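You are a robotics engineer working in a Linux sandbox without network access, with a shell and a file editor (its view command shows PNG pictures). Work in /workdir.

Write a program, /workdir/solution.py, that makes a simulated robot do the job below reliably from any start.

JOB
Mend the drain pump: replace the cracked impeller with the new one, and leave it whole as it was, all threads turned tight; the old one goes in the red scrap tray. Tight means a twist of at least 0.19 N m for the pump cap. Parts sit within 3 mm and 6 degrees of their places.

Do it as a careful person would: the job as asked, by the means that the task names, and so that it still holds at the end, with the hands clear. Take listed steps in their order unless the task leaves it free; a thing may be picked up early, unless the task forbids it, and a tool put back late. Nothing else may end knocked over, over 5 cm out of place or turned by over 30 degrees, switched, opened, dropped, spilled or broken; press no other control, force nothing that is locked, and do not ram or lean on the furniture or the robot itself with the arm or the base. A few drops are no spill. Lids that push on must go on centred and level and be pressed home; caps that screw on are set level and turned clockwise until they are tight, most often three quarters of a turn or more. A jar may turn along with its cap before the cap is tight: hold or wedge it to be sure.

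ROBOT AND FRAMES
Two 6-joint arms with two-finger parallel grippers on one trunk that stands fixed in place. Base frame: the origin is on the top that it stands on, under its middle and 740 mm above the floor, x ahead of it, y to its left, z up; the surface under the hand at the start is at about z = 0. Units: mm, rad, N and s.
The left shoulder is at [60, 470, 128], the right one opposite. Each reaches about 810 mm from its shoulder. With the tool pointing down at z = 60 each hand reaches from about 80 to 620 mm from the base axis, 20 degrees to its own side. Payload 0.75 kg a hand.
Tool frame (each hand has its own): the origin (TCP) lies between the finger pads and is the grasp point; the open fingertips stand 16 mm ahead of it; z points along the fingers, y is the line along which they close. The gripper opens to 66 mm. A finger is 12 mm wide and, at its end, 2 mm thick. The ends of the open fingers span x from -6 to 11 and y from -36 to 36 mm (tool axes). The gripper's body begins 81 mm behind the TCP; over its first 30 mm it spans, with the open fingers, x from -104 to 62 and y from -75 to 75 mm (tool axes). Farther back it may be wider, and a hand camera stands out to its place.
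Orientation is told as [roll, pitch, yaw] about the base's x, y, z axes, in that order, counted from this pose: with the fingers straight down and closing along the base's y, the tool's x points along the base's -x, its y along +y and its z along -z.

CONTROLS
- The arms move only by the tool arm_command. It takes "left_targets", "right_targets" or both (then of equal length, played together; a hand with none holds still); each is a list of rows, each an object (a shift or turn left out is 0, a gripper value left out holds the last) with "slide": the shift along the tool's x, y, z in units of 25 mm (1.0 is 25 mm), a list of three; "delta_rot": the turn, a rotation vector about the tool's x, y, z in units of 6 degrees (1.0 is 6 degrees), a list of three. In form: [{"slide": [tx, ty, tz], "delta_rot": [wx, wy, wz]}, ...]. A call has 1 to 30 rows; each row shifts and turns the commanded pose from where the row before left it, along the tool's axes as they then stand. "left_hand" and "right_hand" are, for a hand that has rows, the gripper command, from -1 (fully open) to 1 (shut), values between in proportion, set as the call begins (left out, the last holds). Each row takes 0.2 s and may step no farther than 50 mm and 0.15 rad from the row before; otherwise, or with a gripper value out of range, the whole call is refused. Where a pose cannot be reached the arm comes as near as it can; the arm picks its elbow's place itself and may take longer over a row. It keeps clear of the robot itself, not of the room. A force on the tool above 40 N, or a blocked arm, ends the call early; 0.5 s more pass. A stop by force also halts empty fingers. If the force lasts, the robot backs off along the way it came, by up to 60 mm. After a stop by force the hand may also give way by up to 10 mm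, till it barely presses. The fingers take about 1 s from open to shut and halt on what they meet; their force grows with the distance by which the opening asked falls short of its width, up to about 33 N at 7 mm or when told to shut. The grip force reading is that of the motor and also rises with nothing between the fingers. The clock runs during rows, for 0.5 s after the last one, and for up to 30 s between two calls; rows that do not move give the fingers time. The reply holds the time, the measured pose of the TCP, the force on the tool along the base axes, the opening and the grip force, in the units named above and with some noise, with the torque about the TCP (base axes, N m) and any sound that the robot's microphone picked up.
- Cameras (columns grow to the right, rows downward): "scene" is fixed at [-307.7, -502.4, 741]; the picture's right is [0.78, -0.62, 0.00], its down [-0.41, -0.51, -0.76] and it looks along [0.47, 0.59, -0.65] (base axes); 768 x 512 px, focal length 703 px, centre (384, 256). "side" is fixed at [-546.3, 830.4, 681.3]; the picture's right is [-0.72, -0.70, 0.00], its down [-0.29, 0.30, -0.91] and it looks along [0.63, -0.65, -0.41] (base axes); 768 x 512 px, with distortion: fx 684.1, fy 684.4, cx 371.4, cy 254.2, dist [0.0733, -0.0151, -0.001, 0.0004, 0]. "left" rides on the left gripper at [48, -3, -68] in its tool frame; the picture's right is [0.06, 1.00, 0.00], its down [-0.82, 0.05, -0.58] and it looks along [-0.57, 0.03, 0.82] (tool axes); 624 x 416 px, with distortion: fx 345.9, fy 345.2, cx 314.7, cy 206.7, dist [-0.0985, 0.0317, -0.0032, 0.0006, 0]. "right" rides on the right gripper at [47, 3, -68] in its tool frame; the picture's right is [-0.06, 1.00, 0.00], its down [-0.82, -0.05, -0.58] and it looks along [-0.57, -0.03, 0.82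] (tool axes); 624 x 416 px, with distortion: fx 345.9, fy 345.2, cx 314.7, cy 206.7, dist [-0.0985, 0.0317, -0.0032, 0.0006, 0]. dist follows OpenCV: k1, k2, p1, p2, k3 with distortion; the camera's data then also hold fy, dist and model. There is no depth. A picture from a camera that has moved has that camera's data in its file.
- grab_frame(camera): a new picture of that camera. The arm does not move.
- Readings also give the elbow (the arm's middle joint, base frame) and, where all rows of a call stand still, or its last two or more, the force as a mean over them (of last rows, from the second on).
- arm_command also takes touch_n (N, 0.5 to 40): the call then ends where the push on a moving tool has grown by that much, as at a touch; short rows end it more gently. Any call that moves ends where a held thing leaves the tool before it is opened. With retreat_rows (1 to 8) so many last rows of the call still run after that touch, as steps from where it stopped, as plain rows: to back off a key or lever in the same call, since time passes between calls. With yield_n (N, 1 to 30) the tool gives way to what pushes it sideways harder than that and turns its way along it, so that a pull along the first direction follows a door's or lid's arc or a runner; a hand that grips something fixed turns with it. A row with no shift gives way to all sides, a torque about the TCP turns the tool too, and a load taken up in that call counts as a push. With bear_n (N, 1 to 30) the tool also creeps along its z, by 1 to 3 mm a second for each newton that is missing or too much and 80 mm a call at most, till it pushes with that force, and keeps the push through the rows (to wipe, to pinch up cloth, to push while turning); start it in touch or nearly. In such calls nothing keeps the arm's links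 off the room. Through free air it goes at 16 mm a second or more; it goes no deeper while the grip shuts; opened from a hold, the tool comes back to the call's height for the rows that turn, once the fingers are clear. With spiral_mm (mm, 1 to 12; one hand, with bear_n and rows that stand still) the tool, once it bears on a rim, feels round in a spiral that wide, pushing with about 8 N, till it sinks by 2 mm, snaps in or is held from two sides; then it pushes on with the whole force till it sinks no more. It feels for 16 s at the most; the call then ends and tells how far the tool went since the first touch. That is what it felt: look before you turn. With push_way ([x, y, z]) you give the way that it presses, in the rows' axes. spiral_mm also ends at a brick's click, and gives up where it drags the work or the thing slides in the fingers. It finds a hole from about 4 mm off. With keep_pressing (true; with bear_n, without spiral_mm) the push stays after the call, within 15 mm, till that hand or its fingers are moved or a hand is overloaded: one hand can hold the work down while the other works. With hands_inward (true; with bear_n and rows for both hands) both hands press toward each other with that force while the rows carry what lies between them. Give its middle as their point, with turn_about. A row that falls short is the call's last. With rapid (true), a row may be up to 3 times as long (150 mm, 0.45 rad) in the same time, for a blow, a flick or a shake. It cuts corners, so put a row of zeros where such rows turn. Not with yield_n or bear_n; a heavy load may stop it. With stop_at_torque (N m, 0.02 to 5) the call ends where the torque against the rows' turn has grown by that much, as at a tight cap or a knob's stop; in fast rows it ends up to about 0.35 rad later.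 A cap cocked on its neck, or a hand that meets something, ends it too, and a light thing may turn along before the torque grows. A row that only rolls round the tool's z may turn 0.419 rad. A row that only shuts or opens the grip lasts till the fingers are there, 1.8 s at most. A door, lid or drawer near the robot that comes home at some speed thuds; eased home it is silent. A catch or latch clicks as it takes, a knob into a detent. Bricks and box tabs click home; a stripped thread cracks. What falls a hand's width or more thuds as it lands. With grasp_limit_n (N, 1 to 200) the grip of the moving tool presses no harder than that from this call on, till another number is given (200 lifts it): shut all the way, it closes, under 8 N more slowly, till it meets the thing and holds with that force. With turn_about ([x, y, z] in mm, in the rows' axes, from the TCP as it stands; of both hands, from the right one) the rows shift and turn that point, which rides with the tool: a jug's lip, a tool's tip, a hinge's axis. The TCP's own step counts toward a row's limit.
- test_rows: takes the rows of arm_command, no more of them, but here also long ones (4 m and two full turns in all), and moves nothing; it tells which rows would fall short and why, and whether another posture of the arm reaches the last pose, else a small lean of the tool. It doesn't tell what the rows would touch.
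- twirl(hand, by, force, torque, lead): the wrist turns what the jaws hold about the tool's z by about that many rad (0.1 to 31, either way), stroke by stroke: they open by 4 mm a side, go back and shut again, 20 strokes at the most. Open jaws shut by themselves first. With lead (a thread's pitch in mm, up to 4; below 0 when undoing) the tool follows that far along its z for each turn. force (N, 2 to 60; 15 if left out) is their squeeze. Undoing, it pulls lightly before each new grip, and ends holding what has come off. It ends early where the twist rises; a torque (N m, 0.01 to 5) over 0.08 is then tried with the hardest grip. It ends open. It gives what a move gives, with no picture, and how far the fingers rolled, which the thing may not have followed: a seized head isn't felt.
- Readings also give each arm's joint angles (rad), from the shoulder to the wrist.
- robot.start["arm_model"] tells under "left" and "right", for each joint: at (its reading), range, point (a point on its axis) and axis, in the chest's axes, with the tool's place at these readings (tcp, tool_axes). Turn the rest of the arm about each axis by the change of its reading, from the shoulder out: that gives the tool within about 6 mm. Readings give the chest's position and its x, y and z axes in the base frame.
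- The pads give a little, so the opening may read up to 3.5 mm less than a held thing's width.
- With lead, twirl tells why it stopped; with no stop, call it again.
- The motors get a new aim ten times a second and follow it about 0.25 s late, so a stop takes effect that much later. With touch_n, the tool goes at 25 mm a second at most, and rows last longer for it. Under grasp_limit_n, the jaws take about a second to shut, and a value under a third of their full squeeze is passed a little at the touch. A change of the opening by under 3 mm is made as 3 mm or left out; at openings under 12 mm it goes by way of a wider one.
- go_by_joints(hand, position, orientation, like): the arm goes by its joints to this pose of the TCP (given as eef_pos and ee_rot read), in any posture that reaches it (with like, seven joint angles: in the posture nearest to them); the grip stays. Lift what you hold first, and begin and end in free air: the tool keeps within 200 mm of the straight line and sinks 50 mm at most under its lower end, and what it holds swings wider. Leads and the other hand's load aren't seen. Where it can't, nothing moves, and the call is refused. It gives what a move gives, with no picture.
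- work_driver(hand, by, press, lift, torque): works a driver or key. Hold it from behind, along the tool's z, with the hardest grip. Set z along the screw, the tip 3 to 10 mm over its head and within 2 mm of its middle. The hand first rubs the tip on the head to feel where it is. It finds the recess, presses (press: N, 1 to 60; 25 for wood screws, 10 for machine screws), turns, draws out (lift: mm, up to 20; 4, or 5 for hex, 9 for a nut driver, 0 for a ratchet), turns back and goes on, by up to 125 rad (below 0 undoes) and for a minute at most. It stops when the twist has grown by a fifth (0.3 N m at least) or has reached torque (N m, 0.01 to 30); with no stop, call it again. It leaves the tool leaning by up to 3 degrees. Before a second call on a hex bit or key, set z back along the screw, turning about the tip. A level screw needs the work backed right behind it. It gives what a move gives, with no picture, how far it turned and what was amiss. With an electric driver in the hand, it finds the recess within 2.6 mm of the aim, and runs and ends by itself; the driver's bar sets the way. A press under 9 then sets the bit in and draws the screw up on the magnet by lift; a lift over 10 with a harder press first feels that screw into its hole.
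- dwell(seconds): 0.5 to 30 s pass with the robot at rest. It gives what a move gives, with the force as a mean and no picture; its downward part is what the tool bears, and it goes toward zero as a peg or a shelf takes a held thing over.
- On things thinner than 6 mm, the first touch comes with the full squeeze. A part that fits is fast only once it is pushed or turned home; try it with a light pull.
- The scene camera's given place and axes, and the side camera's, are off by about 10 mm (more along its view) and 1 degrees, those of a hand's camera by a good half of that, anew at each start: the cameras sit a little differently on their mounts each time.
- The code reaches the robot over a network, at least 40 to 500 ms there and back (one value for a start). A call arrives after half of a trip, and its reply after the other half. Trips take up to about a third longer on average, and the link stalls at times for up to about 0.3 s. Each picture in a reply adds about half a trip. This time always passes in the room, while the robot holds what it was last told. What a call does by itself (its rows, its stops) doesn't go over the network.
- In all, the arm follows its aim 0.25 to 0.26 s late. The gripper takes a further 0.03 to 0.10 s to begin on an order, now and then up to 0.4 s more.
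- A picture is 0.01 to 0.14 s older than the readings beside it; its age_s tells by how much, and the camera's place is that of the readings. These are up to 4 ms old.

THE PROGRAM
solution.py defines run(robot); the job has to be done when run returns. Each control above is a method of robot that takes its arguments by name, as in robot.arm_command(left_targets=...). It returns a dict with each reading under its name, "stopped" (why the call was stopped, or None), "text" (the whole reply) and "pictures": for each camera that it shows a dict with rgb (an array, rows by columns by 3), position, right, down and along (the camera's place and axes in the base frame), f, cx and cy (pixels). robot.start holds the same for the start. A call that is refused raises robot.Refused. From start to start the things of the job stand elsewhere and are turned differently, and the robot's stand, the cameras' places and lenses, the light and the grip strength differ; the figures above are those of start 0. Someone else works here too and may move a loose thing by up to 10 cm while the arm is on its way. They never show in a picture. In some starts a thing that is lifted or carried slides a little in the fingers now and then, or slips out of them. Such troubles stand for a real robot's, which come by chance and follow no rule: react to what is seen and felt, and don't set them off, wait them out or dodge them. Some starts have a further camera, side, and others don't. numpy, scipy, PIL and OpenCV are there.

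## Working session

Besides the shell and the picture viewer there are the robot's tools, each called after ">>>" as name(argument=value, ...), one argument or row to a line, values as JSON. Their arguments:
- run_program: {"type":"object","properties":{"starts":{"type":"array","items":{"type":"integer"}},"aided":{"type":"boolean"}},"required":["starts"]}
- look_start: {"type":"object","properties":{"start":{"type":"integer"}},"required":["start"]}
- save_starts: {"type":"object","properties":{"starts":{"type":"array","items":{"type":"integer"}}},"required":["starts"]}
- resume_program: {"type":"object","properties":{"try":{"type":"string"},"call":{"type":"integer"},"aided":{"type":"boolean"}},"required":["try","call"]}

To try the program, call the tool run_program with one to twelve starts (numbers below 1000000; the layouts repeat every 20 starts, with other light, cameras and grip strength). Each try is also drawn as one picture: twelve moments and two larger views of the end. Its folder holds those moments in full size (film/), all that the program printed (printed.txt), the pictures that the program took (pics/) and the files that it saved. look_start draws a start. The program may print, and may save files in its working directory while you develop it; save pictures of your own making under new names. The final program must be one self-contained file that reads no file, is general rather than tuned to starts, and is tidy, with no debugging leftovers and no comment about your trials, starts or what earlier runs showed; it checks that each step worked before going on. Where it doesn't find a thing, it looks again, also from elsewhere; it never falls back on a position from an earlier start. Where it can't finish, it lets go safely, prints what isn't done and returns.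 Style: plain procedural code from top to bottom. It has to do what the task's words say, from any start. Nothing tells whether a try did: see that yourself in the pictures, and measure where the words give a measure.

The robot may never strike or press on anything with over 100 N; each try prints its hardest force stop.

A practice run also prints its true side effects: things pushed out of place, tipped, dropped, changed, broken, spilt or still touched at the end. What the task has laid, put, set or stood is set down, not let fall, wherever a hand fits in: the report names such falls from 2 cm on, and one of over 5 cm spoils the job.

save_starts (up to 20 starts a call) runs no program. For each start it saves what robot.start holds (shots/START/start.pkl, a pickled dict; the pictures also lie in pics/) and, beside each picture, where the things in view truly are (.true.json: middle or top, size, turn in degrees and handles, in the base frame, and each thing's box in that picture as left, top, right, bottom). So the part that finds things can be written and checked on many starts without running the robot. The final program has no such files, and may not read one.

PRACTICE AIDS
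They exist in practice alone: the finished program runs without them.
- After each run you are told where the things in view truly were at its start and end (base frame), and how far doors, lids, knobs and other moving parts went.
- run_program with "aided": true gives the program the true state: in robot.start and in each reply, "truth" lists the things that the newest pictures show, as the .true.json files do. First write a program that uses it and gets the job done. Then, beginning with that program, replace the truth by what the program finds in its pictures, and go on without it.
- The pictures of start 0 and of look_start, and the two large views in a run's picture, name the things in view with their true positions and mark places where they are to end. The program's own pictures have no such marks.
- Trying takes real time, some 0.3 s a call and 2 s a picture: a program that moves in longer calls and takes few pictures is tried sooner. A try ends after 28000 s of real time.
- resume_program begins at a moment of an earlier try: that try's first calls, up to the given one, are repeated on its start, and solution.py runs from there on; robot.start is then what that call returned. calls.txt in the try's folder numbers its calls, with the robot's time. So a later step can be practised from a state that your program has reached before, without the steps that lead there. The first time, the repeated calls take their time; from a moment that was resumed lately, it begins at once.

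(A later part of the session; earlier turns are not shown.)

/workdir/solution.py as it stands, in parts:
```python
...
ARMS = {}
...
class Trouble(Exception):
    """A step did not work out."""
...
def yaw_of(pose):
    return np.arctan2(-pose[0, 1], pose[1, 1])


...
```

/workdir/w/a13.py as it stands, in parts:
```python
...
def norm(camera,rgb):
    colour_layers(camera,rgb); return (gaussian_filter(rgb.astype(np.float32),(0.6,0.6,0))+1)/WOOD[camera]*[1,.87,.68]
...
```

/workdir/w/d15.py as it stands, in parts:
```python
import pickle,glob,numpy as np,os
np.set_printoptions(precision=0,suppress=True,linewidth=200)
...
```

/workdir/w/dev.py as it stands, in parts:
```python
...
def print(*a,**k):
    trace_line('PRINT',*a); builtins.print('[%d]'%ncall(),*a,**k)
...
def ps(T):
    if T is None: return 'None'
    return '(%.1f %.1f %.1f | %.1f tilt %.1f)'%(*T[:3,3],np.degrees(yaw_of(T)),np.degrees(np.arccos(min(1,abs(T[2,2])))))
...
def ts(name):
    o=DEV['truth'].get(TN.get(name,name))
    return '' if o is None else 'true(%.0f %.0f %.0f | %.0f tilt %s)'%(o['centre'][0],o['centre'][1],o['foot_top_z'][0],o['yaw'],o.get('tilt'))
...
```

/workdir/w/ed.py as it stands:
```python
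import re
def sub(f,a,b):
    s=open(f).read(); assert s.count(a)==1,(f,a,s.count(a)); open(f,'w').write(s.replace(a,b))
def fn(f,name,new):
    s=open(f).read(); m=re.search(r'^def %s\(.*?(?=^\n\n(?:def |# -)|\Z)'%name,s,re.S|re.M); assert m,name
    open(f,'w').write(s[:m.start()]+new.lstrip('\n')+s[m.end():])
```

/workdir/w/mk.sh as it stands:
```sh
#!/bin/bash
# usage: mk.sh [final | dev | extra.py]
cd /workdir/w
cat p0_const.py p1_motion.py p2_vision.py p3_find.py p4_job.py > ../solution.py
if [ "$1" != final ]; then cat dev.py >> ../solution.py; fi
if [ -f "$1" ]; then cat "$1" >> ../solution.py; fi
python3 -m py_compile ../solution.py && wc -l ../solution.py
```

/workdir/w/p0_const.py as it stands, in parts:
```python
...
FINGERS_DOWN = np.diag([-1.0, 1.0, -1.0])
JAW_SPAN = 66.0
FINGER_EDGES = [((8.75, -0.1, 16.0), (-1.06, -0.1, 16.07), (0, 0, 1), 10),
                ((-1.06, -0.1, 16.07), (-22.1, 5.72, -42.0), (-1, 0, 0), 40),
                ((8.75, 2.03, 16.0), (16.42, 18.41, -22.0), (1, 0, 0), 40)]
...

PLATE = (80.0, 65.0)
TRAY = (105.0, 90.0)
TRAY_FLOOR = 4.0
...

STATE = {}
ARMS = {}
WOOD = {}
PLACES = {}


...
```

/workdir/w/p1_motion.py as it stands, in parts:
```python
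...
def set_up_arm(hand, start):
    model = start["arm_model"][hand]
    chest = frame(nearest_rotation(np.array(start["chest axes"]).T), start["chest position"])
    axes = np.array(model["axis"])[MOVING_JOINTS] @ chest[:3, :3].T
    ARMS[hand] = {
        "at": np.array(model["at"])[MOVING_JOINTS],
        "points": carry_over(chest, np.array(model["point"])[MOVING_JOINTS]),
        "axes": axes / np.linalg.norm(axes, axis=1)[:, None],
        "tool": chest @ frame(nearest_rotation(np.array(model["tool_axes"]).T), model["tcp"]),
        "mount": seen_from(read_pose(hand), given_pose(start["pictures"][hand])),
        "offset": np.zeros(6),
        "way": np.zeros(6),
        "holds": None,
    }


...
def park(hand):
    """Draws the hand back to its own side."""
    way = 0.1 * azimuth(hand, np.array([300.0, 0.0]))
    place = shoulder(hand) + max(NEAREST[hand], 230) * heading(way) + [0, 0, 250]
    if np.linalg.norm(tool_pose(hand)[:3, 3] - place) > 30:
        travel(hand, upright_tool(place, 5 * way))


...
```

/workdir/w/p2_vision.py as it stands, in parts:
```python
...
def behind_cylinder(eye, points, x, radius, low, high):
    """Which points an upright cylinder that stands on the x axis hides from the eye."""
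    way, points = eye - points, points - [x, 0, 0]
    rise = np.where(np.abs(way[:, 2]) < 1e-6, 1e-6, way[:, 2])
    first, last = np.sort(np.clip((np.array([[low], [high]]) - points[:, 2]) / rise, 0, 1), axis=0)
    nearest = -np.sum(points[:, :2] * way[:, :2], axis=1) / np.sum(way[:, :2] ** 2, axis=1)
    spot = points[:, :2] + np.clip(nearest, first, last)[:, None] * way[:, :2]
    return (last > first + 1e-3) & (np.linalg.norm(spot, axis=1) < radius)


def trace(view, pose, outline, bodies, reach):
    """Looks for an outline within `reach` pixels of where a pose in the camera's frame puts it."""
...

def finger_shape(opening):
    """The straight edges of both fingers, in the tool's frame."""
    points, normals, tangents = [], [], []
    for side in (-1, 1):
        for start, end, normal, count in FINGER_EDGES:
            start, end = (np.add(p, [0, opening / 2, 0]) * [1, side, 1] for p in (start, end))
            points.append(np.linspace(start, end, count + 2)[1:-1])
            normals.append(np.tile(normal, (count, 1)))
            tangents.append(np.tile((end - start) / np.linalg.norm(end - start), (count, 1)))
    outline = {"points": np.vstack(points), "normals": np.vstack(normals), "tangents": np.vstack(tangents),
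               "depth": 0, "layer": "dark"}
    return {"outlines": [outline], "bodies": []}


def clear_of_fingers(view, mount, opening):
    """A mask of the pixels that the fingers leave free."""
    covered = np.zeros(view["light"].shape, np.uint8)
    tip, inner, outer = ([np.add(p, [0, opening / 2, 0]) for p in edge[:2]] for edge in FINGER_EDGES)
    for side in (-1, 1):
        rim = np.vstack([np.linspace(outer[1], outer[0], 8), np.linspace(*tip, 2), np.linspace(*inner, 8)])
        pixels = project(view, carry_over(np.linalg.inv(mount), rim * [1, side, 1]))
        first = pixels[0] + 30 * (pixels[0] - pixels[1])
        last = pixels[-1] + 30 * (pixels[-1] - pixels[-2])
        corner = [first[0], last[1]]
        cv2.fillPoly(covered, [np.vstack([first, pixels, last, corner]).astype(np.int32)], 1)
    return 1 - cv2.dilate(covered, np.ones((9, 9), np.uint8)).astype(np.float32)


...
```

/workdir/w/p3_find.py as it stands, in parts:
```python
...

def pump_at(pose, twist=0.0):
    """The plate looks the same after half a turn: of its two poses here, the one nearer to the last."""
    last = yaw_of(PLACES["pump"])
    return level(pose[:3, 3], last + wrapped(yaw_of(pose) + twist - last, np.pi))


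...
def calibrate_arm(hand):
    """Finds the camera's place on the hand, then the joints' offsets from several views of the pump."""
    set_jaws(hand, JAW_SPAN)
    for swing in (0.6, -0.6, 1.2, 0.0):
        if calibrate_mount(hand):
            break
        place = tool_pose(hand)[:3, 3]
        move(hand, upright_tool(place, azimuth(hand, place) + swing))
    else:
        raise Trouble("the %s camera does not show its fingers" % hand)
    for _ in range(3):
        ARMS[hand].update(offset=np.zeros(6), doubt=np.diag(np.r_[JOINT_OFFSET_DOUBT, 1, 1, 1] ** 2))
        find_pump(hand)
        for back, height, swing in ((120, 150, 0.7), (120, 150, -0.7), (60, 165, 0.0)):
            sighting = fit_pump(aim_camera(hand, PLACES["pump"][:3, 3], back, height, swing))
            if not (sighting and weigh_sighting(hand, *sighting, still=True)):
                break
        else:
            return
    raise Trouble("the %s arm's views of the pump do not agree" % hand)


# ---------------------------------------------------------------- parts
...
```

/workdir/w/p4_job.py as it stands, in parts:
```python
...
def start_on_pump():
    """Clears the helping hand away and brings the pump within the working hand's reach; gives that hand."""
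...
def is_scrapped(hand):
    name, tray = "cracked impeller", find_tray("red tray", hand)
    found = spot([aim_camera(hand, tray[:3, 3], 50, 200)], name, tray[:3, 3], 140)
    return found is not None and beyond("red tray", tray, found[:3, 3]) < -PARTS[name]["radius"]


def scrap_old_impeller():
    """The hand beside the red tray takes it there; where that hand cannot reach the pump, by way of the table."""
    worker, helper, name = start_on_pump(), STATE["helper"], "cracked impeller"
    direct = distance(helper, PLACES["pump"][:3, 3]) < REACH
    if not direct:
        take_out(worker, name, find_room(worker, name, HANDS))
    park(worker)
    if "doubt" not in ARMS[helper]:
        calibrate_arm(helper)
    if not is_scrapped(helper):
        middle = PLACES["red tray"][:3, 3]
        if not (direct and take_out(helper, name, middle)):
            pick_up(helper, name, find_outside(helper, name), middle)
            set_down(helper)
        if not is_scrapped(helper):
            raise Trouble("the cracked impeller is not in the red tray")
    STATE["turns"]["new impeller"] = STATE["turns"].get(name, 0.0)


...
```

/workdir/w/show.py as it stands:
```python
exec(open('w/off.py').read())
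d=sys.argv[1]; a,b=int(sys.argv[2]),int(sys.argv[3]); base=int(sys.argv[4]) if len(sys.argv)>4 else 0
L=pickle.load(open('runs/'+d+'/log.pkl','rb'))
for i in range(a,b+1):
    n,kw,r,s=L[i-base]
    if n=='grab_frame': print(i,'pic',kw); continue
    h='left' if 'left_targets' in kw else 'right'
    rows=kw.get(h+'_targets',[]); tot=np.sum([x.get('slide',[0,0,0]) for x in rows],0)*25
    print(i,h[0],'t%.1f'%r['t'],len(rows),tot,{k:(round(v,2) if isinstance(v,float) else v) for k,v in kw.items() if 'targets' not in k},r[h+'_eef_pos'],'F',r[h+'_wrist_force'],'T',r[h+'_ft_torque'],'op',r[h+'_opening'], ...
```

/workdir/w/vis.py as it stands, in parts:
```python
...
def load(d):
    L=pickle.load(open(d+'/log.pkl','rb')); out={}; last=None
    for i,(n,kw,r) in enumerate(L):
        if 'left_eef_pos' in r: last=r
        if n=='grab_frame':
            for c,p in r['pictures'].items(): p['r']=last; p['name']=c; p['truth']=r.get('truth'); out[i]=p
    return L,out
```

```bash
cd /workdir; for s in 112 130 121; do sed -n '/> screw_cap_on/,$p' runs/036_start$s/trace.txt | grep -E "measure_hold|ease_down|press|twist|take_hold" | head -6 | cut -c1-200; done; python3 w/show.py 036_start112 405 414; grep -A14 "> take_strainer_out" runs/036_start130/trace.txt | cut -c1-200 | head -32
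```

```text
    [400 t=594] take_hold['left', 'cap'] tool(140.5 172.5 36.1 | -72.4 tilt 0.3) F=[-0.6, 2.1, 0.7] T=[0.21, 0.1, -0.01] op=13.0 tcp in part [ 0.04  0.   36.86] tilt [ 0.25 -0.  ]
    [402 t=598] measure_hold['left'] tcp in part [ 0.47 -0.02 36.65] tilt [ 0.17 -0.37] held(139.7 173.0 148.1 | 107.0 tilt 0.6)true(145 173 148 | 108 tilt 1)
    [405 t=602] measure_hold['left'] tcp in part [ 0.43 -0.05 36.71] tilt [ 0.26 -0.37] held(353.3 11.5 119.4 | 84.4 tilt 0.1)true(359 12 119 | 86 tilt 0)
    [411 t=609] ease_down['left'] left 2.0 tool(353.5 12.8 144.2 | -94.6 tilt 0.4) F=[9.5, -15.8, 4.0] T=[0.18, 0.12, 0.05] op=13.0 held(353.5 12.4 107.5 | 84.8 tilt 0.1)
    [412 t=611] press['left', 6.0] tool(353.3 13.0 143.7 | -94.7 tilt 0.3) F=[6.6, -10.8, 9.3] T=[0.17, 0.14, 0.04] op=13.0 held(353.5 12.3 107.0 | 84.8 tilt 0.7)
  [413 t=614] twist['left', -2.16]{'stop_at_torque': 0.3} False tool(353.6 13.1 141.8 | 142.2 tilt 0.8) F=[4.9, -7.8, 7.8] T=[0.28, 0.35, 0.02] op=13.0
    [342 t=550] take_hold['left', 'cap'] tool(251.0 319.1 39.7 | -36.3 tilt 0.2) F=[0.0, -0.9, 0.4] T=[0.17, 0.12, -0.02] op=13.1 tcp in part [-0.21  0.   36.03] tilt [ 0.08 -0.  ]
    [344 t=554] measure_hold['left'] tcp in part [ 0.57  0.06 36.09] tilt [-0.13  0.02] held(251.4 319.6 150.5 | 144.0 tilt 0.4)true(254 318 150 | 143 tilt 1)
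    [347 t=559] measure_hold['left'] tcp in part [ 0.58  0.04 36.11] tilt [-0.09 -0.04] held(243.7 40.3 120.9 | 59.1 tilt 0.4)true(245 39 120 | 58 tilt 1)
    [352 t=565] ease_down['left'] left 0.8 tool(243.8 40.4 142.4 | -121.5 tilt 0.1) F=[5.1, -8.8, -2.2] T=[0.18, 0.25, -0.05] op=13.0 held(243.6 40.0 106.3 | 58.6 tilt 0.2)
    [353 t=568] press['left', 6.0] tool(243.3 40.7 142.6 | -121.5 tilt 1.1) F=[4.6, -6.2, 9.4] T=[0.39, 0.24, -0.02] op=13.1 held(243.4 39.7 106.5 | 58.6 tilt 1.0)
  [354 t=570] twist['left', -1.86]{'stop_at_torque': 0.3} False tool(243.9 39.5 141.2 | 133.4 tilt 1.8) F=[1.7, -3.8, 7.1] T=[0.13, 0.3, 0.08] op=13.1
    [345 t=565] take_hold['left', 'cap'] tool(214.9 135.2 37.6 | -63.1 tilt 0.1) F=[2.9, -7.4, 0.1] T=[-0.09, 0.04, 0.02] op=12.9 tcp in part [ 1.13  0.   36.87] tilt [0.1 0. ]
    [347 t=569] measure_hold['left'] tcp in part [ 0.93  0.05 37.16] tilt [0.09 0.06] held(214.9 135.9 143.7 | 116.7 tilt 0.4)true(210 132 143 | 116 tilt 0)
    [351 t=574] measure_hold['left'] tcp in part [ 0.92  0.06 37.12] tilt [0.14 0.05] held(315.0 24.0 120.9 | 71.4 tilt 0.1)true(308 19 120 | 71 tilt 0)
    [358 t=583] ease_down['left'] left 0.7 tool(316.0 25.6 143.3 | -108.4 tilt 0.1) F=[3.2, -4.6, 8.8] T=[0.35, 0.06, 0.01] op=12.9 held(315.7 24.7 106.2 | 71.5 tilt 0.1)
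    [359 t=585] press['left', 6.0] tool(316.0 25.6 143.3 | -108.4 tilt 0.0) F=[2.1, -4.5, 7.9] T=[0.38, 0.04, 0.03] op=12.9 held(315.7 24.7 106.2 | 71.5 tilt 0.1)
  [360 t=588] twist['left', -1.97]{'stop_at_torque': 0.3} False tool(316.3 23.8 142.2 | 139.3 tilt 0.9) F=[1.8, -2.8, 9.6] T=[0.13, 0.15, 0.06] op=12.9
405 pic {'camera': 'left'}
406 l t603.5 3 [ 1.27 -1.03  5.34] {'touch_n': 15} [356.2, 8.9, 148.1] F [12.5, -18.8, 3.4] T [0.14, 0.16, -0.01] op 13.0 33.5 
407 l t604.6 2 [ 0.04  0.   -0.04] {} [356.1, 8.9, 148.3] F [8.2, -12.9, 2.2] T [0.02, 0.06, 0.01] op 13.0 32.9 
408 l t605.6 2 [0.1  0.07 2.49] {} [356.1, 9.4, 145.3] F [11.8, -17.1, 3.4] T [0.16, 0.18, -0.01] op 13.0 32.9 
409 l t606.6 2 [-0.39  0.06 12.8 ] {} [355.2, 10.0, 146.8] F [-3.7, 5.1, -1.4] T [-0.02, 0.05, 0.05] op 13.0 32.8 
410 l t607.7 2 [-0.05  2.3   2.56] {} [355.6, 8.3, 144.3] F [-8.7, 13.5, -4.7] T [-0.14, -0.19, 0.03] op 13.0 33.3 
411 l t608.7 2 [ 0.94  0.38 -7.77] {} [357.1, 8.6, 141.6] F [9.5, -15.8, 4.0] T [0.18, 0.12, 0.05] op 13.0 33.1 
412 l t611.0 8 [0 0 0] {'bear_n': 6} [356.9, 8.9, 141.2] F [6.6, -10.8, 9.3] T [0.17, 0.14, 0.04] op 13.0 33.0 
413 l t613.8 11 [0 0 0] {'bear_n': 7, 'stop_at_torque': 0.3} [357.2, 9.0, 139.3] F [4.9, -7.8, 7.8] T [0.28, 0.35, 0.02] op 13.0 33.0 
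414 l t615.0 1 [0 0 0] {'left_hand': -0.09} [357.4, 9.3, 139.1] F [-7.5, 12.3, -3.6] T [-0.21, -0.02, 0.01] op 35.9 0.1 
[143 t=251] > take_strainer_out[]
  [145 t=253] find_room['left', 'strainer'] [103.54 159.81   0.  ]
  [148 t=258] find_pump['left'] (243.6 40.0 0.0 | 57.8 tilt 0.0) true(245 38 0 | -122 tilt 0) off=[ 0.   -0.3   0.63 -0.61  0.14  1.13]
  [151 t=261] find_in_pump['left', 'strainer'] (243.6 40.2 89.2 | 57.7 tilt 0.0)true(245 39 88 | -122 tilt 0)
  [151 t=261] > pick_up['left', 'strainer']
    [158 t=270] take_hold['left', 'strainer'] tool(244.3 38.4 112.8 | -62.2 tilt 0.2) F=[3.9, -8.6, 0.9] T=[-0.22, -0.03, 0.03] op=12.7 tcp in part [-0.95 -1.66 23.56] tilt [-0.14 -0.  ]
      [159] !! ['stopped in row 5 (left hand): the held thing left the tool; the commanded pose is now the ']
    [159 t=272] move['left']{'step': 10} RAISED Trouble('the left arm was stopped: stopped in row 5 (left hand): the held thing left the tool; the commanded pose is now the measured one')
  [159 t=272] pick_up['left', 'strainer'] RAISED Trouble('the left arm was stopped: stopped in row 5 (left hand): the held thing left the tool; the commanded pose is now the measured one')
[159 t=272] take_strainer_out[] RAISED Trouble('the left arm was stopped: stopped in row 5 (left hand): the held thing left the tool; the commanded pose is now the measured one')
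PRINT take strainer out: the left arm was stopped: stopped in row 5 (left hand): the held thing left the tool; the commanded pose is now the measured one
[161 t=275] > take_strainer_out[]
  [163 t=278] find_room['left', 'strainer'] [103.56 160.01   0.  ]
  [166 t=282] find_pump['left'] (243.5 39.9 0.0 | 57.7 tilt 0.0) true(245 38 0 | -122 tilt 0) off=[ 0.   -0.3   0.6  -0.61  0.17  1.13]
  [169 t=285] find_in_pump['left', 'strainer'] (243.7 40.4 88.9 | 63.8 tilt 0.0)true(246 39 88 | -116 tilt 0)
  [169 t=285] > pick_up['left', 'strainer']
    [176 t=295] take_hold['left', 'strainer'] tool(244.8 37.6 114.1 | -56.6 tilt 0.2) F=[2.3, -2.7, 0.3] T=[0.05, 0.08, 0.04] op=12.7 tcp in part [-1.48 -2.51 25.21] tilt [-0.2  0. ]
    [178 t=297] measure_hold['left'] tcp in part [-1.17 -2.16 25.12] tilt [-0.27  0.03] held(243.4 41.3 157.2 | 64.0 tilt 0.5)true(245 40 157 | -117 tilt 0)
  [178 t=297] > set_down['left']
    [182 t=306] press['left', 3.0] tool(103.8 155.3 29.4 | -81.8 tilt 0.2) F=[0.4, -0.3, 3.1] T=[0.19, 0.07, 0.04] op=12.7 held(103.4 157.8 4.2 | 38.7 tilt 0.3)
[185 t=313] > scrap_old_impeller[]
  [188 t=317] calibrate_mount['right'] True [ 61.74   2.22 -75.14]
  [191 t=323] find_pump['right'] (246.7 37.6 0.0 | 57.6 tilt 0.0) true(245 38 0 | -122 tilt 0) off=[-0.   -0.18 -0.13  0.55 -1.12 -0.01]
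  [202 t=340] calibrate_arm['right'] (246.1 37.0 0.0 | 58.2 tilt 0.0) true(245 38 0 | -122 tilt 0) off=[ 0.05 -0.51  0.37  0.41 -1.32 -0.55]
  [207 t=353] find_tray['red tray', 'right'] (268.0 -224.0 0.0 | 108.0 tilt 0.0)true(266 -224 0 | -72 tilt 0)
  [209 t=356] is_scrapped['right'] False true(245 38 60 | -122 tilt 0)
```

```bash
cd /workdir/w; cat > x6.py <<'E'

# practice only: withholds fixed cameras, and stops after the first steps
_look_around=look_around
def look_around():
    STATE['fixed cameras']=['scene'] if os.environ.get('X') or MODE=='scene' else []
    _look_around()
    print({n:(ps(p),ts(n)) for n,p in PLACES.items()})
def take_cap_off():
    start_on_pump(); park(STATE['worker']); calibrate_arm(STATE['helper']); print(is_scrapped(STATE['helper']),{n:(ps(p),ts(n)) for n,p in PLACES.items()})
def nothing(): pass
take_strainer_out=scrap_old_impeller=put_impeller_in=put_strainer_in=screw_cap_on=tidy_up=nothing
MODE='none'
E
./mk.sh x6.py
```

```text
1434 ../solution.py
```

>>> run_program(
  starts=[132,133,126,144],
  aided=true,
)

```text
start 132: the program ran to its end; ended at 101 s after 62 calls; force stops 0; side effects: none; picture: runs/037_start132/film.png
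truly, at the start (base frame, mm): drain pump middle [359.0, 14.0, 54.0], turned -95.0 degrees; new impeller middle [209.0, 279.0, 17.0], turned -122.0 degrees; pump cap middle [359.0, 14.0, 115.0], turned -95.0 degrees; pump scrap top [314.0, -234.0, 4.0], turned -90.0 degrees; red scrap tray middle [314.0, -234.0, 6.0], turned -90.0 degrees; pump leaflet middle [542.0, 40.0, 133.0], turned -90.0 degrees; green spares tray middle [268.0, 294.0, 6.0], turned -122.0 degrees
truly, at the end (base frame, mm): drain pump middle [359.0, 14.0, 54.0], turned -95.0 degrees; new impeller middle [209.0, 279.0, 17.0], turned -122.0 degrees; pump cap middle [359.0, 14.0, 115.0], turned -95.0 degrees; pump scrap top [314.0, -234.0, 4.0], turned -90.0 degrees; red scrap tray middle [314.0, -234.0, 6.0], turned -90.0 degrees; green spares tray middle [268.0, 294.0, 6.0], turned -122.0 degrees; pump leaflet middle [542.0, 40.0, 133.0], turned -90.0 degrees
[10] {'pump': ('(366.5 12.0 0.0 | 88.0 tilt 0.0)', 'true(359 14 0 | -95 tilt 0)'), 'green tray': ('(270.5 288.0 0.0 | 60.0 tilt 0.0)', 'true(268 294 0 | -122 tilt 0)'), 'red tray': ('(322.1 -242.8 0.0 | 92.0 tilt 0.0)', 'true(314 -234 0 | -90 tilt 0)')}
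[62] False {'pump': ('(358.3 15.2 0.0 | 85.3 tilt 0.0)', 'true(359 14 0 | -95 tilt 0)'), 'green tray': ('(262.5 292.0 0.0 | 56.0 tilt 0.0)', 'true(268 294 0 | -122 tilt 0)'), 'red tray': ('(314.1 -230.8 0.0 | 92.0 tilt 0.0)', 'true(314 -234 0 | -90 tilt 0)'), 'new impeller': ('(203.3 279.1 3.2 | -0.0 tilt 0.0)', 'true(209 279 4 | -122 tilt 0)')}
[62] The pump is mended.

start 133: the program ran to its end; ended at 110 s after 64 calls; force stops 0; side effects: none; picture: runs/037_start133/film.png
truly, at the start (base frame, mm): drain pump middle [302.0, 57.0, 54.0], turned -101.0 degrees; new impeller middle [299.0, 258.0, 17.0], turned -77.0 degrees; pump cap middle [302.0, 57.0, 115.0], turned -101.0 degrees; pump scrap top [340.0, -225.0, 4.0], turned -74.0 degrees; red scrap tray middle [340.0, -225.0, 6.0], turned -74.0 degrees; green spares tray middle [330.0, 311.0, 6.0], turned -77.0 degrees; pump leaflet middle [631.0, 113.0, 133.0], turned -89.0 degrees
truly, at the end (base frame, mm): drain pump middle [302.0, 57.0, 54.0], turned -101.0 degrees; new impeller middle [299.0, 258.0, 17.0], turned -77.0 degrees; pump cap middle [302.0, 57.0, 115.0], turned -101.0 degrees; pump scrap top [340.0, -225.0, 4.0], turned -74.0 degrees; red scrap tray middle [340.0, -225.0, 6.0], turned -74.0 degrees; green spares tray middle [330.0, 311.0, 6.0], turned -77.0 degrees; blue tape gun middle [161.0, 744.0, 29.0], turned 10.0 degrees
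[10] {'pump': ('(302.7 71.7 0.0 | 80.0 tilt 0.0)', 'true(302 57 0 | -101 tilt 0)'), 'green tray': ('(318.7 323.7 0.0 | 104.0 tilt 0.0)', 'true(330 311 0 | -77 tilt 0)'), 'red tray': ('(346.2 -203.0 0.0 | 108.0 tilt 0.0)', 'true(340 -225 0 | -74 tilt 0)')}
[64] False {'pump': ('(290.4 62.9 0.0 | 80.2 tilt 0.0)', 'true(302 57 0 | -101 tilt 0)'), 'green tray': ('(334.7 315.7 0.0 | 104.0 tilt 0.0)', 'true(330 311 0 | -77 tilt 0)'), 'red tray': ('(334.2 -219.0 0.0 | 108.0 tilt 0.0)', 'true(340 -225 0 | -74 tilt 0)'), 'new impeller': ('(302.4 259.9 3.9 | -0.0 tilt 0.0)', 'true(299 258 4 | -77 tilt 0)')}
[64] The pump is mended.

start 126: the program ran to its end; ended at 102 s after 62 calls; force stops 0; side effects: none; picture: runs/037_start126/film.png
truly, at the start (base frame, mm): drain pump middle [196.0, 98.0, 54.0], turned -111.0 degrees; new impeller middle [236.0, 327.0, 17.0], turned -116.0 degrees; pump cap middle [196.0, 98.0, 115.0], turned -111.0 degrees; pump scrap top [335.0, -175.0, 4.0], turned -104.0 degrees; green spares tray middle [293.0, 349.0, 6.0], turned -116.0 degrees; red scrap tray middle [335.0, -175.0, 6.0], turned -104.0 degrees; pump leaflet middle [597.0, 106.0, 133.0], turned -90.0 degrees
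truly, at the end (base frame, mm): drain pump middle [196.0, 98.0, 54.0], turned -111.0 degrees; new impeller middle [236.0, 327.0, 17.0], turned -116.0 degrees; pump cap middle [196.0, 98.0, 115.0], turned -111.0 degrees; pump scrap top [335.0, -175.0, 4.0], turned -104.0 degrees; red scrap tray middle [335.0, -175.0, 6.0], turned -104.0 degrees; green spares tray middle [293.0, 349.0, 6.0], turned -116.0 degrees; blue tape gun middle [111.0, 794.0, 29.0], turned 10.0 degrees; pump leaflet middle [597.0, 106.0, 133.0], turned -90.0 degrees
[8] {'pump': ('(202.6 147.9 0.0 | 160.0 tilt 0.0)', 'true(196 98 0 | -111 tilt 0)'), 'green tray': ('(310.6 375.9 0.0 | 64.0 tilt 0.0)', 'true(293 349 0 | -116 tilt 0)'), 'red tray': ('(350.6 -84.1 0.0 | 68.0 tilt 0.0)', 'true(335 -175 0 | -104 tilt 0)')}
[62] False {'pump': ('(196.8 95.0 0.0 | -111.3 tilt 0.0)', 'true(196 98 0 | -111 tilt 0)'), 'green tray': ('(294.6 343.9 0.0 | 64.0 tilt 0.0)', 'true(293 349 0 | -116 tilt 0)'), 'red tray': ('(330.6 -180.1 0.0 | 76.0 tilt 0.0)', 'true(335 -175 0 | -104 tilt 0)'), 'new impeller': ('(235.4 322.7 3.8 | -0.0 tilt 0.0)', 'true(236 327 4 | -116 tilt 0)')}
[62] The pump is mended.

start 144: the program ran to its end; ended at 106 s after 62 calls; force stops 0; side effects: none; picture: runs/037_start144/film.png
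truly, at the start (base frame, mm): drain pump middle [288.0, 7.0, 54.0], turned -90.0 degrees; new impeller middle [311.0, 255.0, 17.0], turned -90.0 degrees; pump cap middle [288.0, 7.0, 115.0], turned -90.0 degrees; pump scrap top [402.0, -242.0, 4.0], turned -86.0 degrees; red scrap tray middle [402.0, -242.0, 6.0], turned -86.0 degrees; green spares tray middle [353.0, 300.0, 6.0], turned -90.0 degrees; pump leaflet middle [589.0, 125.0, 133.0], turned -90.0 degrees
truly, at the end (base frame, mm): drain pump middle [288.0, 7.0, 54.0], turned -90.0 degrees; new impeller middle [311.0, 255.0, 17.0], turned -90.0 degrees; pump cap middle [288.0, 7.0, 115.0], turned -90.0 degrees; pump scrap top [402.0, -242.0, 4.0], turned -86.0 degrees; red scrap tray middle [402.0, -242.0, 6.0], turned -86.0 degrees; green spares tray middle [353.0, 300.0, 6.0], turned -90.0 degrees; blue tape gun middle [161.0, 744.0, 29.0], turned 10.0 degrees
[10] {'pump': ('(298.6 11.9 0.0 | 96.0 tilt 0.0)', 'true(288 7 0 | -90 tilt 0)'), 'green tray': ('(342.6 299.9 0.0 | 92.0 tilt 0.0)', 'true(353 300 0 | -90 tilt 0)'), 'red tray': ('(406.1 -226.9 0.0 | 96.0 tilt 0.0)', 'true(402 -242 0 | -86 tilt 0)')}
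[62] False {'pump': ('(289.7 7.4 0.0 | 90.2 tilt 0.0)', 'true(288 7 0 | -90 tilt 0)'), 'green tray': ('(350.6 303.9 0.0 | 92.0 tilt 0.0)', 'true(353 300 0 | -90 tilt 0)'), 'red tray': ('(406.1 -238.9 0.0 | 92.0 tilt 0.0)', 'true(402 -242 0 | -86 tilt 0)'), 'new impeller': ('(309.6 257.9 4.4 | -0.0 tilt 0.0)', 'true(311 255 4 | -90 tilt 0)')}
[62] The pump is mended.
```

```bash
cd /workdir; cat > w/d23.py <<'E'
import pickle,glob,numpy as np,os
for d in sorted(glob.glob('runs/0[123]*')):
    f=d+'/log.pkl'
    if not os.path.exists(f) or int(d[5:8])<18 or int(d[5:8]) in (26,30,31): continue
    L=pickle.load(open(f,'rb')); last={}; gripped={}
    for i,e in enumerate(L):
        n,kw,r=e[:3]
        if 'left_opening' in r and min(r['left_opening'],r['right_opening'])<25.5:
            for k in last: gripped[k]=True
        for o in r.get('truth') or []:
            k=o['name']; c=np.array(o['centre'])
            if k in last and np.linalg.norm(c-last[k][0])>12 and (not gripped.get(k) or 'tray' in k or 'tape' in k or 'leaflet' in k or k=='drain pump'): print(d[5:],k,last[k][1],i,last[k][0],c)
            last[k]=(c,i); gripped[k]='left_opening' in r and min(r['left_opening'],r['right_opening'])<25.5 or (n=='grab_frame' and held)
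        if 'left_opening' in r: held=min(r['left_opening'],r['right_opening'])<25.5
        if i==0: held=False
E
sed -i 's/^import pickle/held=False\nimport pickle/' w/d23.py; python3 w/d23.py 2>&1 | head -40
```

```text
Traceback (most recent call last):
  File "/workdir/w/d23.py", line 12, in <module>
    k=o['name']; c=np.array(o['centre'])
                            ~^^^^^^^^^^
KeyError: 'centre'
```

```bash
cd /workdir; sed -i "s/k=o\['name'\]; c=np.array(o\['centre'\])/k=o['name']\n            if 'centre' not in o: continue\n            c=np.array(o['centre'])/" w/d23.py; python3 w/d23.py 2>&1 | head -40
```

```text
018_start15 drain pump 40 41 [391. -13.  54.] [377.  19.  54.]
019_start15 drain pump 40 41 [392. -13.  54.] [374.  22.  54.]
019_start15 drain pump 549 550 [372.  26.  54.] [394.   3.  54.]
019_start5 new impeller 35 36 [238. 362.  17.] [274. 355.  17.]
019_start5 new impeller 37 38 [283. 353.  17.] [298. 350.  17.]
020_start17 drain pump 122 123 [315. -18.  54.] [273.  17.  54.]
020_start17 pump cap 122 123 [315. -18. 122.] [273.  17. 122.]
020_start17 green spares tray 122 123 [295. 223.   6.] [297. 241.   6.]
020_start8 drain pump 116 117 [284.  -7.  54.] [270.  -5.  54.]
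020_start8 pump cap 116 117 [284.  -7. 122.] [270.  -5. 122.]
021_start11 new impeller 225 226 [229. 235.  17.] [235. 285.  17.]
021_start19 new impeller 228 229 [266. 218.  17.] [349. 235.  17.]
021_start35 drain pump 42 43 [391. -13.  54.] [374.  22.  54.]
021_start35 drain pump 271 272 [374.  22.  54.] [366.  36.  54.]
021_start35 drain pump 570 571 [357.  37.  54.] [402.   0.  54.]
```

```bash
cd /workdir; python3 w/show.py 020_start17 116 128 | cut -c1-200; grep -n "\[1[12][0-9] t=" runs/020_start17/trace.txt | cut -c1-200; grep -c drag_pump runs/020_start17/trace.txt;  tail -3 runs/020_start17/trace.txt | cut -c1-200
```

```text
116 l t187.2 4 [ 1.76 -0.33  3.08] {} [310.5, -23.7, 145.0] F [10.4, -17.9, 3.4] T [0.16, 0.14, 0.0] op 36.0 0.0 
117 l t189.1 3 [ 2.05  0.51 18.61] {'touch_n': 15} [310.2, -23.6, 140.6] F [4.7, -9.3, 2.8] T [0.22, 0.17, -0.02] op 36.0 0.0 stopped in row 3 (left hand): the force on the tool changed by as much
118 l t190.2 2 [1.86 1.28 7.23] {} [310.3, -22.3, 139.6] F [-1.0, 3.5, 1.2] T [0.11, 0.13, 0.0] op 36.0 0.1 
119 l t191.5 1 [0 0 0] {'left_hand': 1.0} [311.8, -21.9, 137.4] F [2.7, -3.9, 5.5] T [0.24, 0.05, -0.03] op 13.0 26.1 
120 l t194.8 13 [0 0 0] {'bear_n': 7} [309.7, -24.3, 138.5] F [4.7, -12.2, 14.4] T [0.42, 0.11, -0.07] op 13.0 25.9 
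121 l t196.5 1 [0 0 0] {'left_hand': -0.09} [309.5, -24.7, 137.4] F [5.2, -10.9, 3.8] T [0.23, 0.15, -0.01] op 36.0 0.0 
122 l t198.0 4 [  0.38  -0.99 -25.86] {} [310.1, -22.1, 155.8] F [-8.1, 14.8, -4.1] T [-0.22, -0.1, 0.0] op 36.0 0.0 
123 l t202.5 19 [214.29 147.36 -59.27] {} [125.6, 214.3, 204.2] F [1.6, -6.2, 2.3] T [-0.24, -0.13, 0.03] op 36.0 0.1 
124 pic {'camera': 'left'}
125 l t204.5 1 [0 0 0] {'left_hand': -1.0} [125.6, 214.5, 204.2] F [0.3, 0.9, -1.3] T [-0.1, -0.06, 0.0] op 65.9 0.0 
126 l t207.2 10 [-230.13   81.97   29.25] {} [283.9, 32.0, 177.2] F [-5.0, 12.0, -5.5] T [-0.24, -0.05, 0.0] op 65.9 0.1 
127 pic {'camera': 'left'}
128 l t209.8 6 [ -2.09 -32.91 -10.55] {} [259.6, 9.1, 189.2] F [-5.7, 12.3, -4.5] T [-0.17, -0.05, 0.0] op 65.9 0.1 
41:  [111 t=179] find_pump['left'] (310.1 -15.9 0.0 | 80.4 tilt 0.0) true(315 -18 0 | -99 tilt 0) off=[-0.01 -0.12 -0.13 -0.73  2.01 -0.49]
42:  [111 t=179] find_in_pump['left', 'cap'] (310.0 -15.9 103.7 | -108.3 tilt 0.0)true(315 -18 104 | -109 tilt 0)
43:  [111 t=179] find_cap['left'] unscrewed 710.7
46:  [119 t=192] take_hold['left', 'cap', -1.24] tool(311.1 -14.8 139.2 | -108.3 tilt 0.5) F=[2.7, -3.9, 5.5] T=[0.24, 0.05, -0.03] op=13.0 tcp in part [-1.44  0.14 35.45] tilt [ 0.44 -0.23]
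47:  [120 t=195] twist['left', 2.48] False tool(309.0 -17.2 140.1 | 32.9 tilt 0.6) F=[4.7, -12.2, 14.4] T=[0.42, 0.11, -0.07] op=13.0
48:  [124 t=202] find_room['left', 'cap'] [140.09 174.08   0.  ]
49:  [127 t=207] fit_pump[] NONE
50:  [129 t=210] fit_pump[] NONE
0
  [448 t=686] find_cap['left'] unscrewed -0.7
[448 t=686] > tidy_up[]
PRINT The pump is mended.
```

```bash
cd /workdir/w; python3 - <<'E'
from ed import *
sub('p1_motion.py','''        "holds": None,
''','''        "holds": None,
        "calibrated": False,
''')
sub('p3_find.py','''        else:
            return
    raise Trouble("the %s arm's views''','''        else:
            ARMS[hand]["calibrated"] = True
            return
    raise Trouble("the %s arm's views''')
sub('p4_job.py','''    if "doubt" not in ARMS[helper]:''','''    if not ARMS[helper]["calibrated"]:''')
E
./mk.sh final; cd ..; python3 - <<'E'
import ast,re
src=open('solution.py').read(); t=ast.parse(src)
names=[n.name for n in t.body if isinstance(n,ast.FunctionDef)]+[x.id for n in t.body if isinstance(n,ast.Assign) for x in n.targets if isinstance(x,ast.Name)]
for n in names:
    if len(re.findall(r'\b%s\b'%n,src))<2: print('unused',n)
for f in ast.walk(t):
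    if isinstance(f,ast.FunctionDef):
        st={x.id for x in ast.walk(f) if isinstance(x,ast.Name) and isinstance(x.ctx,ast.Store)}|{a.arg for a in f.args.args}
        ld={x.id for x in ast.walk(f) if isinstance(x,ast.Name) and isinstance(x.ctx,ast.Load)}
        if st-ld-{'_'}: print(f.name,st-ld)
        if st&set(names): print('shadows',f.name,st&set(names))
print(max(map(len,src.split('\n'))),[l for l in src.split('\n') if '#' in l and '-----' not in l])
E
```

```text
1319 ../solution.py
unused run
shadows behind_cylinder {'spot'}
shadows finger_shape {'opening'}
shadows clear_of_fingers {'opening'}
shadows pump_at {'twist'}
120 ['# Nearer to its shoulder than this, a hand swings its elbow out behind; the right arm has a wall there.', '# face: height of the disc; seat: height in the pump; entry: height at which it meets the pump on its way in;', '# grip: place of the TCP on the part; jaws: opening on the way to it; period: turn after which it looks the same;', '# share: how much of its disc shows its colour at the least.', '    hold = frame(turn([-hold[1, 2], 0, 0])) @ hold  # The pads square the part and centre it.']
```

```bash
cd /workdir/w; python3 - <<'E'
from ed import *
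sub('p2_vision.py','''    spot = points[:, :2] + np.clip(nearest, first, last)[:, None] * way[:, :2]
    return (last > first + 1e-3) & (np.linalg.norm(spot, axis=1) < radius)''','''    passing = points[:, :2] + np.clip(nearest, first, last)[:, None] * way[:, :2]
    return (last > first + 1e-3) & (np.linalg.norm(passing, axis=1) < radius)''')
sub('p2_vision.py','def finger_shape(opening):','def finger_shape(width):')
sub('p2_vision.py','(np.add(p, [0, opening / 2, 0]) * [1, side, 1]','(np.add(p, [0, width / 2, 0]) * [1, side, 1]')
sub('p2_vision.py','def clear_of_fingers(view, mount, opening):','def clear_of_fingers(view, mount, width):')
sub('p2_vision.py','[np.add(p, [0, opening / 2, 0]) for p in edge[:2]]','[np.add(p, [0, width / 2, 0]) for p in edge[:2]]')
sub('p3_find.py','def pump_at(pose, twist=0.0):','def pump_at(pose, angle=0.0):')
sub('p3_find.py','yaw_of(pose) + twist - last','yaw_of(pose) + angle - last')
sub('p0_const.py','''JAW_SPAN = 66.0
''','''JAW_SPAN = 66.0
# A finger's straight edges at no opening, in the tool's frame: start, end, outward normal, points to trace.
''')
sub('p0_const.py','''PLATE = (80.0, 65.0)
''','''# Half sides of the pump's plate and of a tray.
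PLATE = (80.0, 65.0)
''')
sub('p0_const.py','''STATE = {}
ARMS = {}
WOOD = {}
PLACES = {}
''','''STATE = {}  # the robot, its last reading and how far the job is
ARMS = {}  # each arm's model, its calibration and what it holds
WOOD = {}  # the colour of the top in each camera
PLACES = {}  # where the pump, the trays and the parts outside the pump were last seen or laid
''')
E
./mk.sh final; awk 'length>120' ../solution.py; mkdir -p old/v6; cp p?_*.py old/v6/
```

```text
1321 ../solution.py
```

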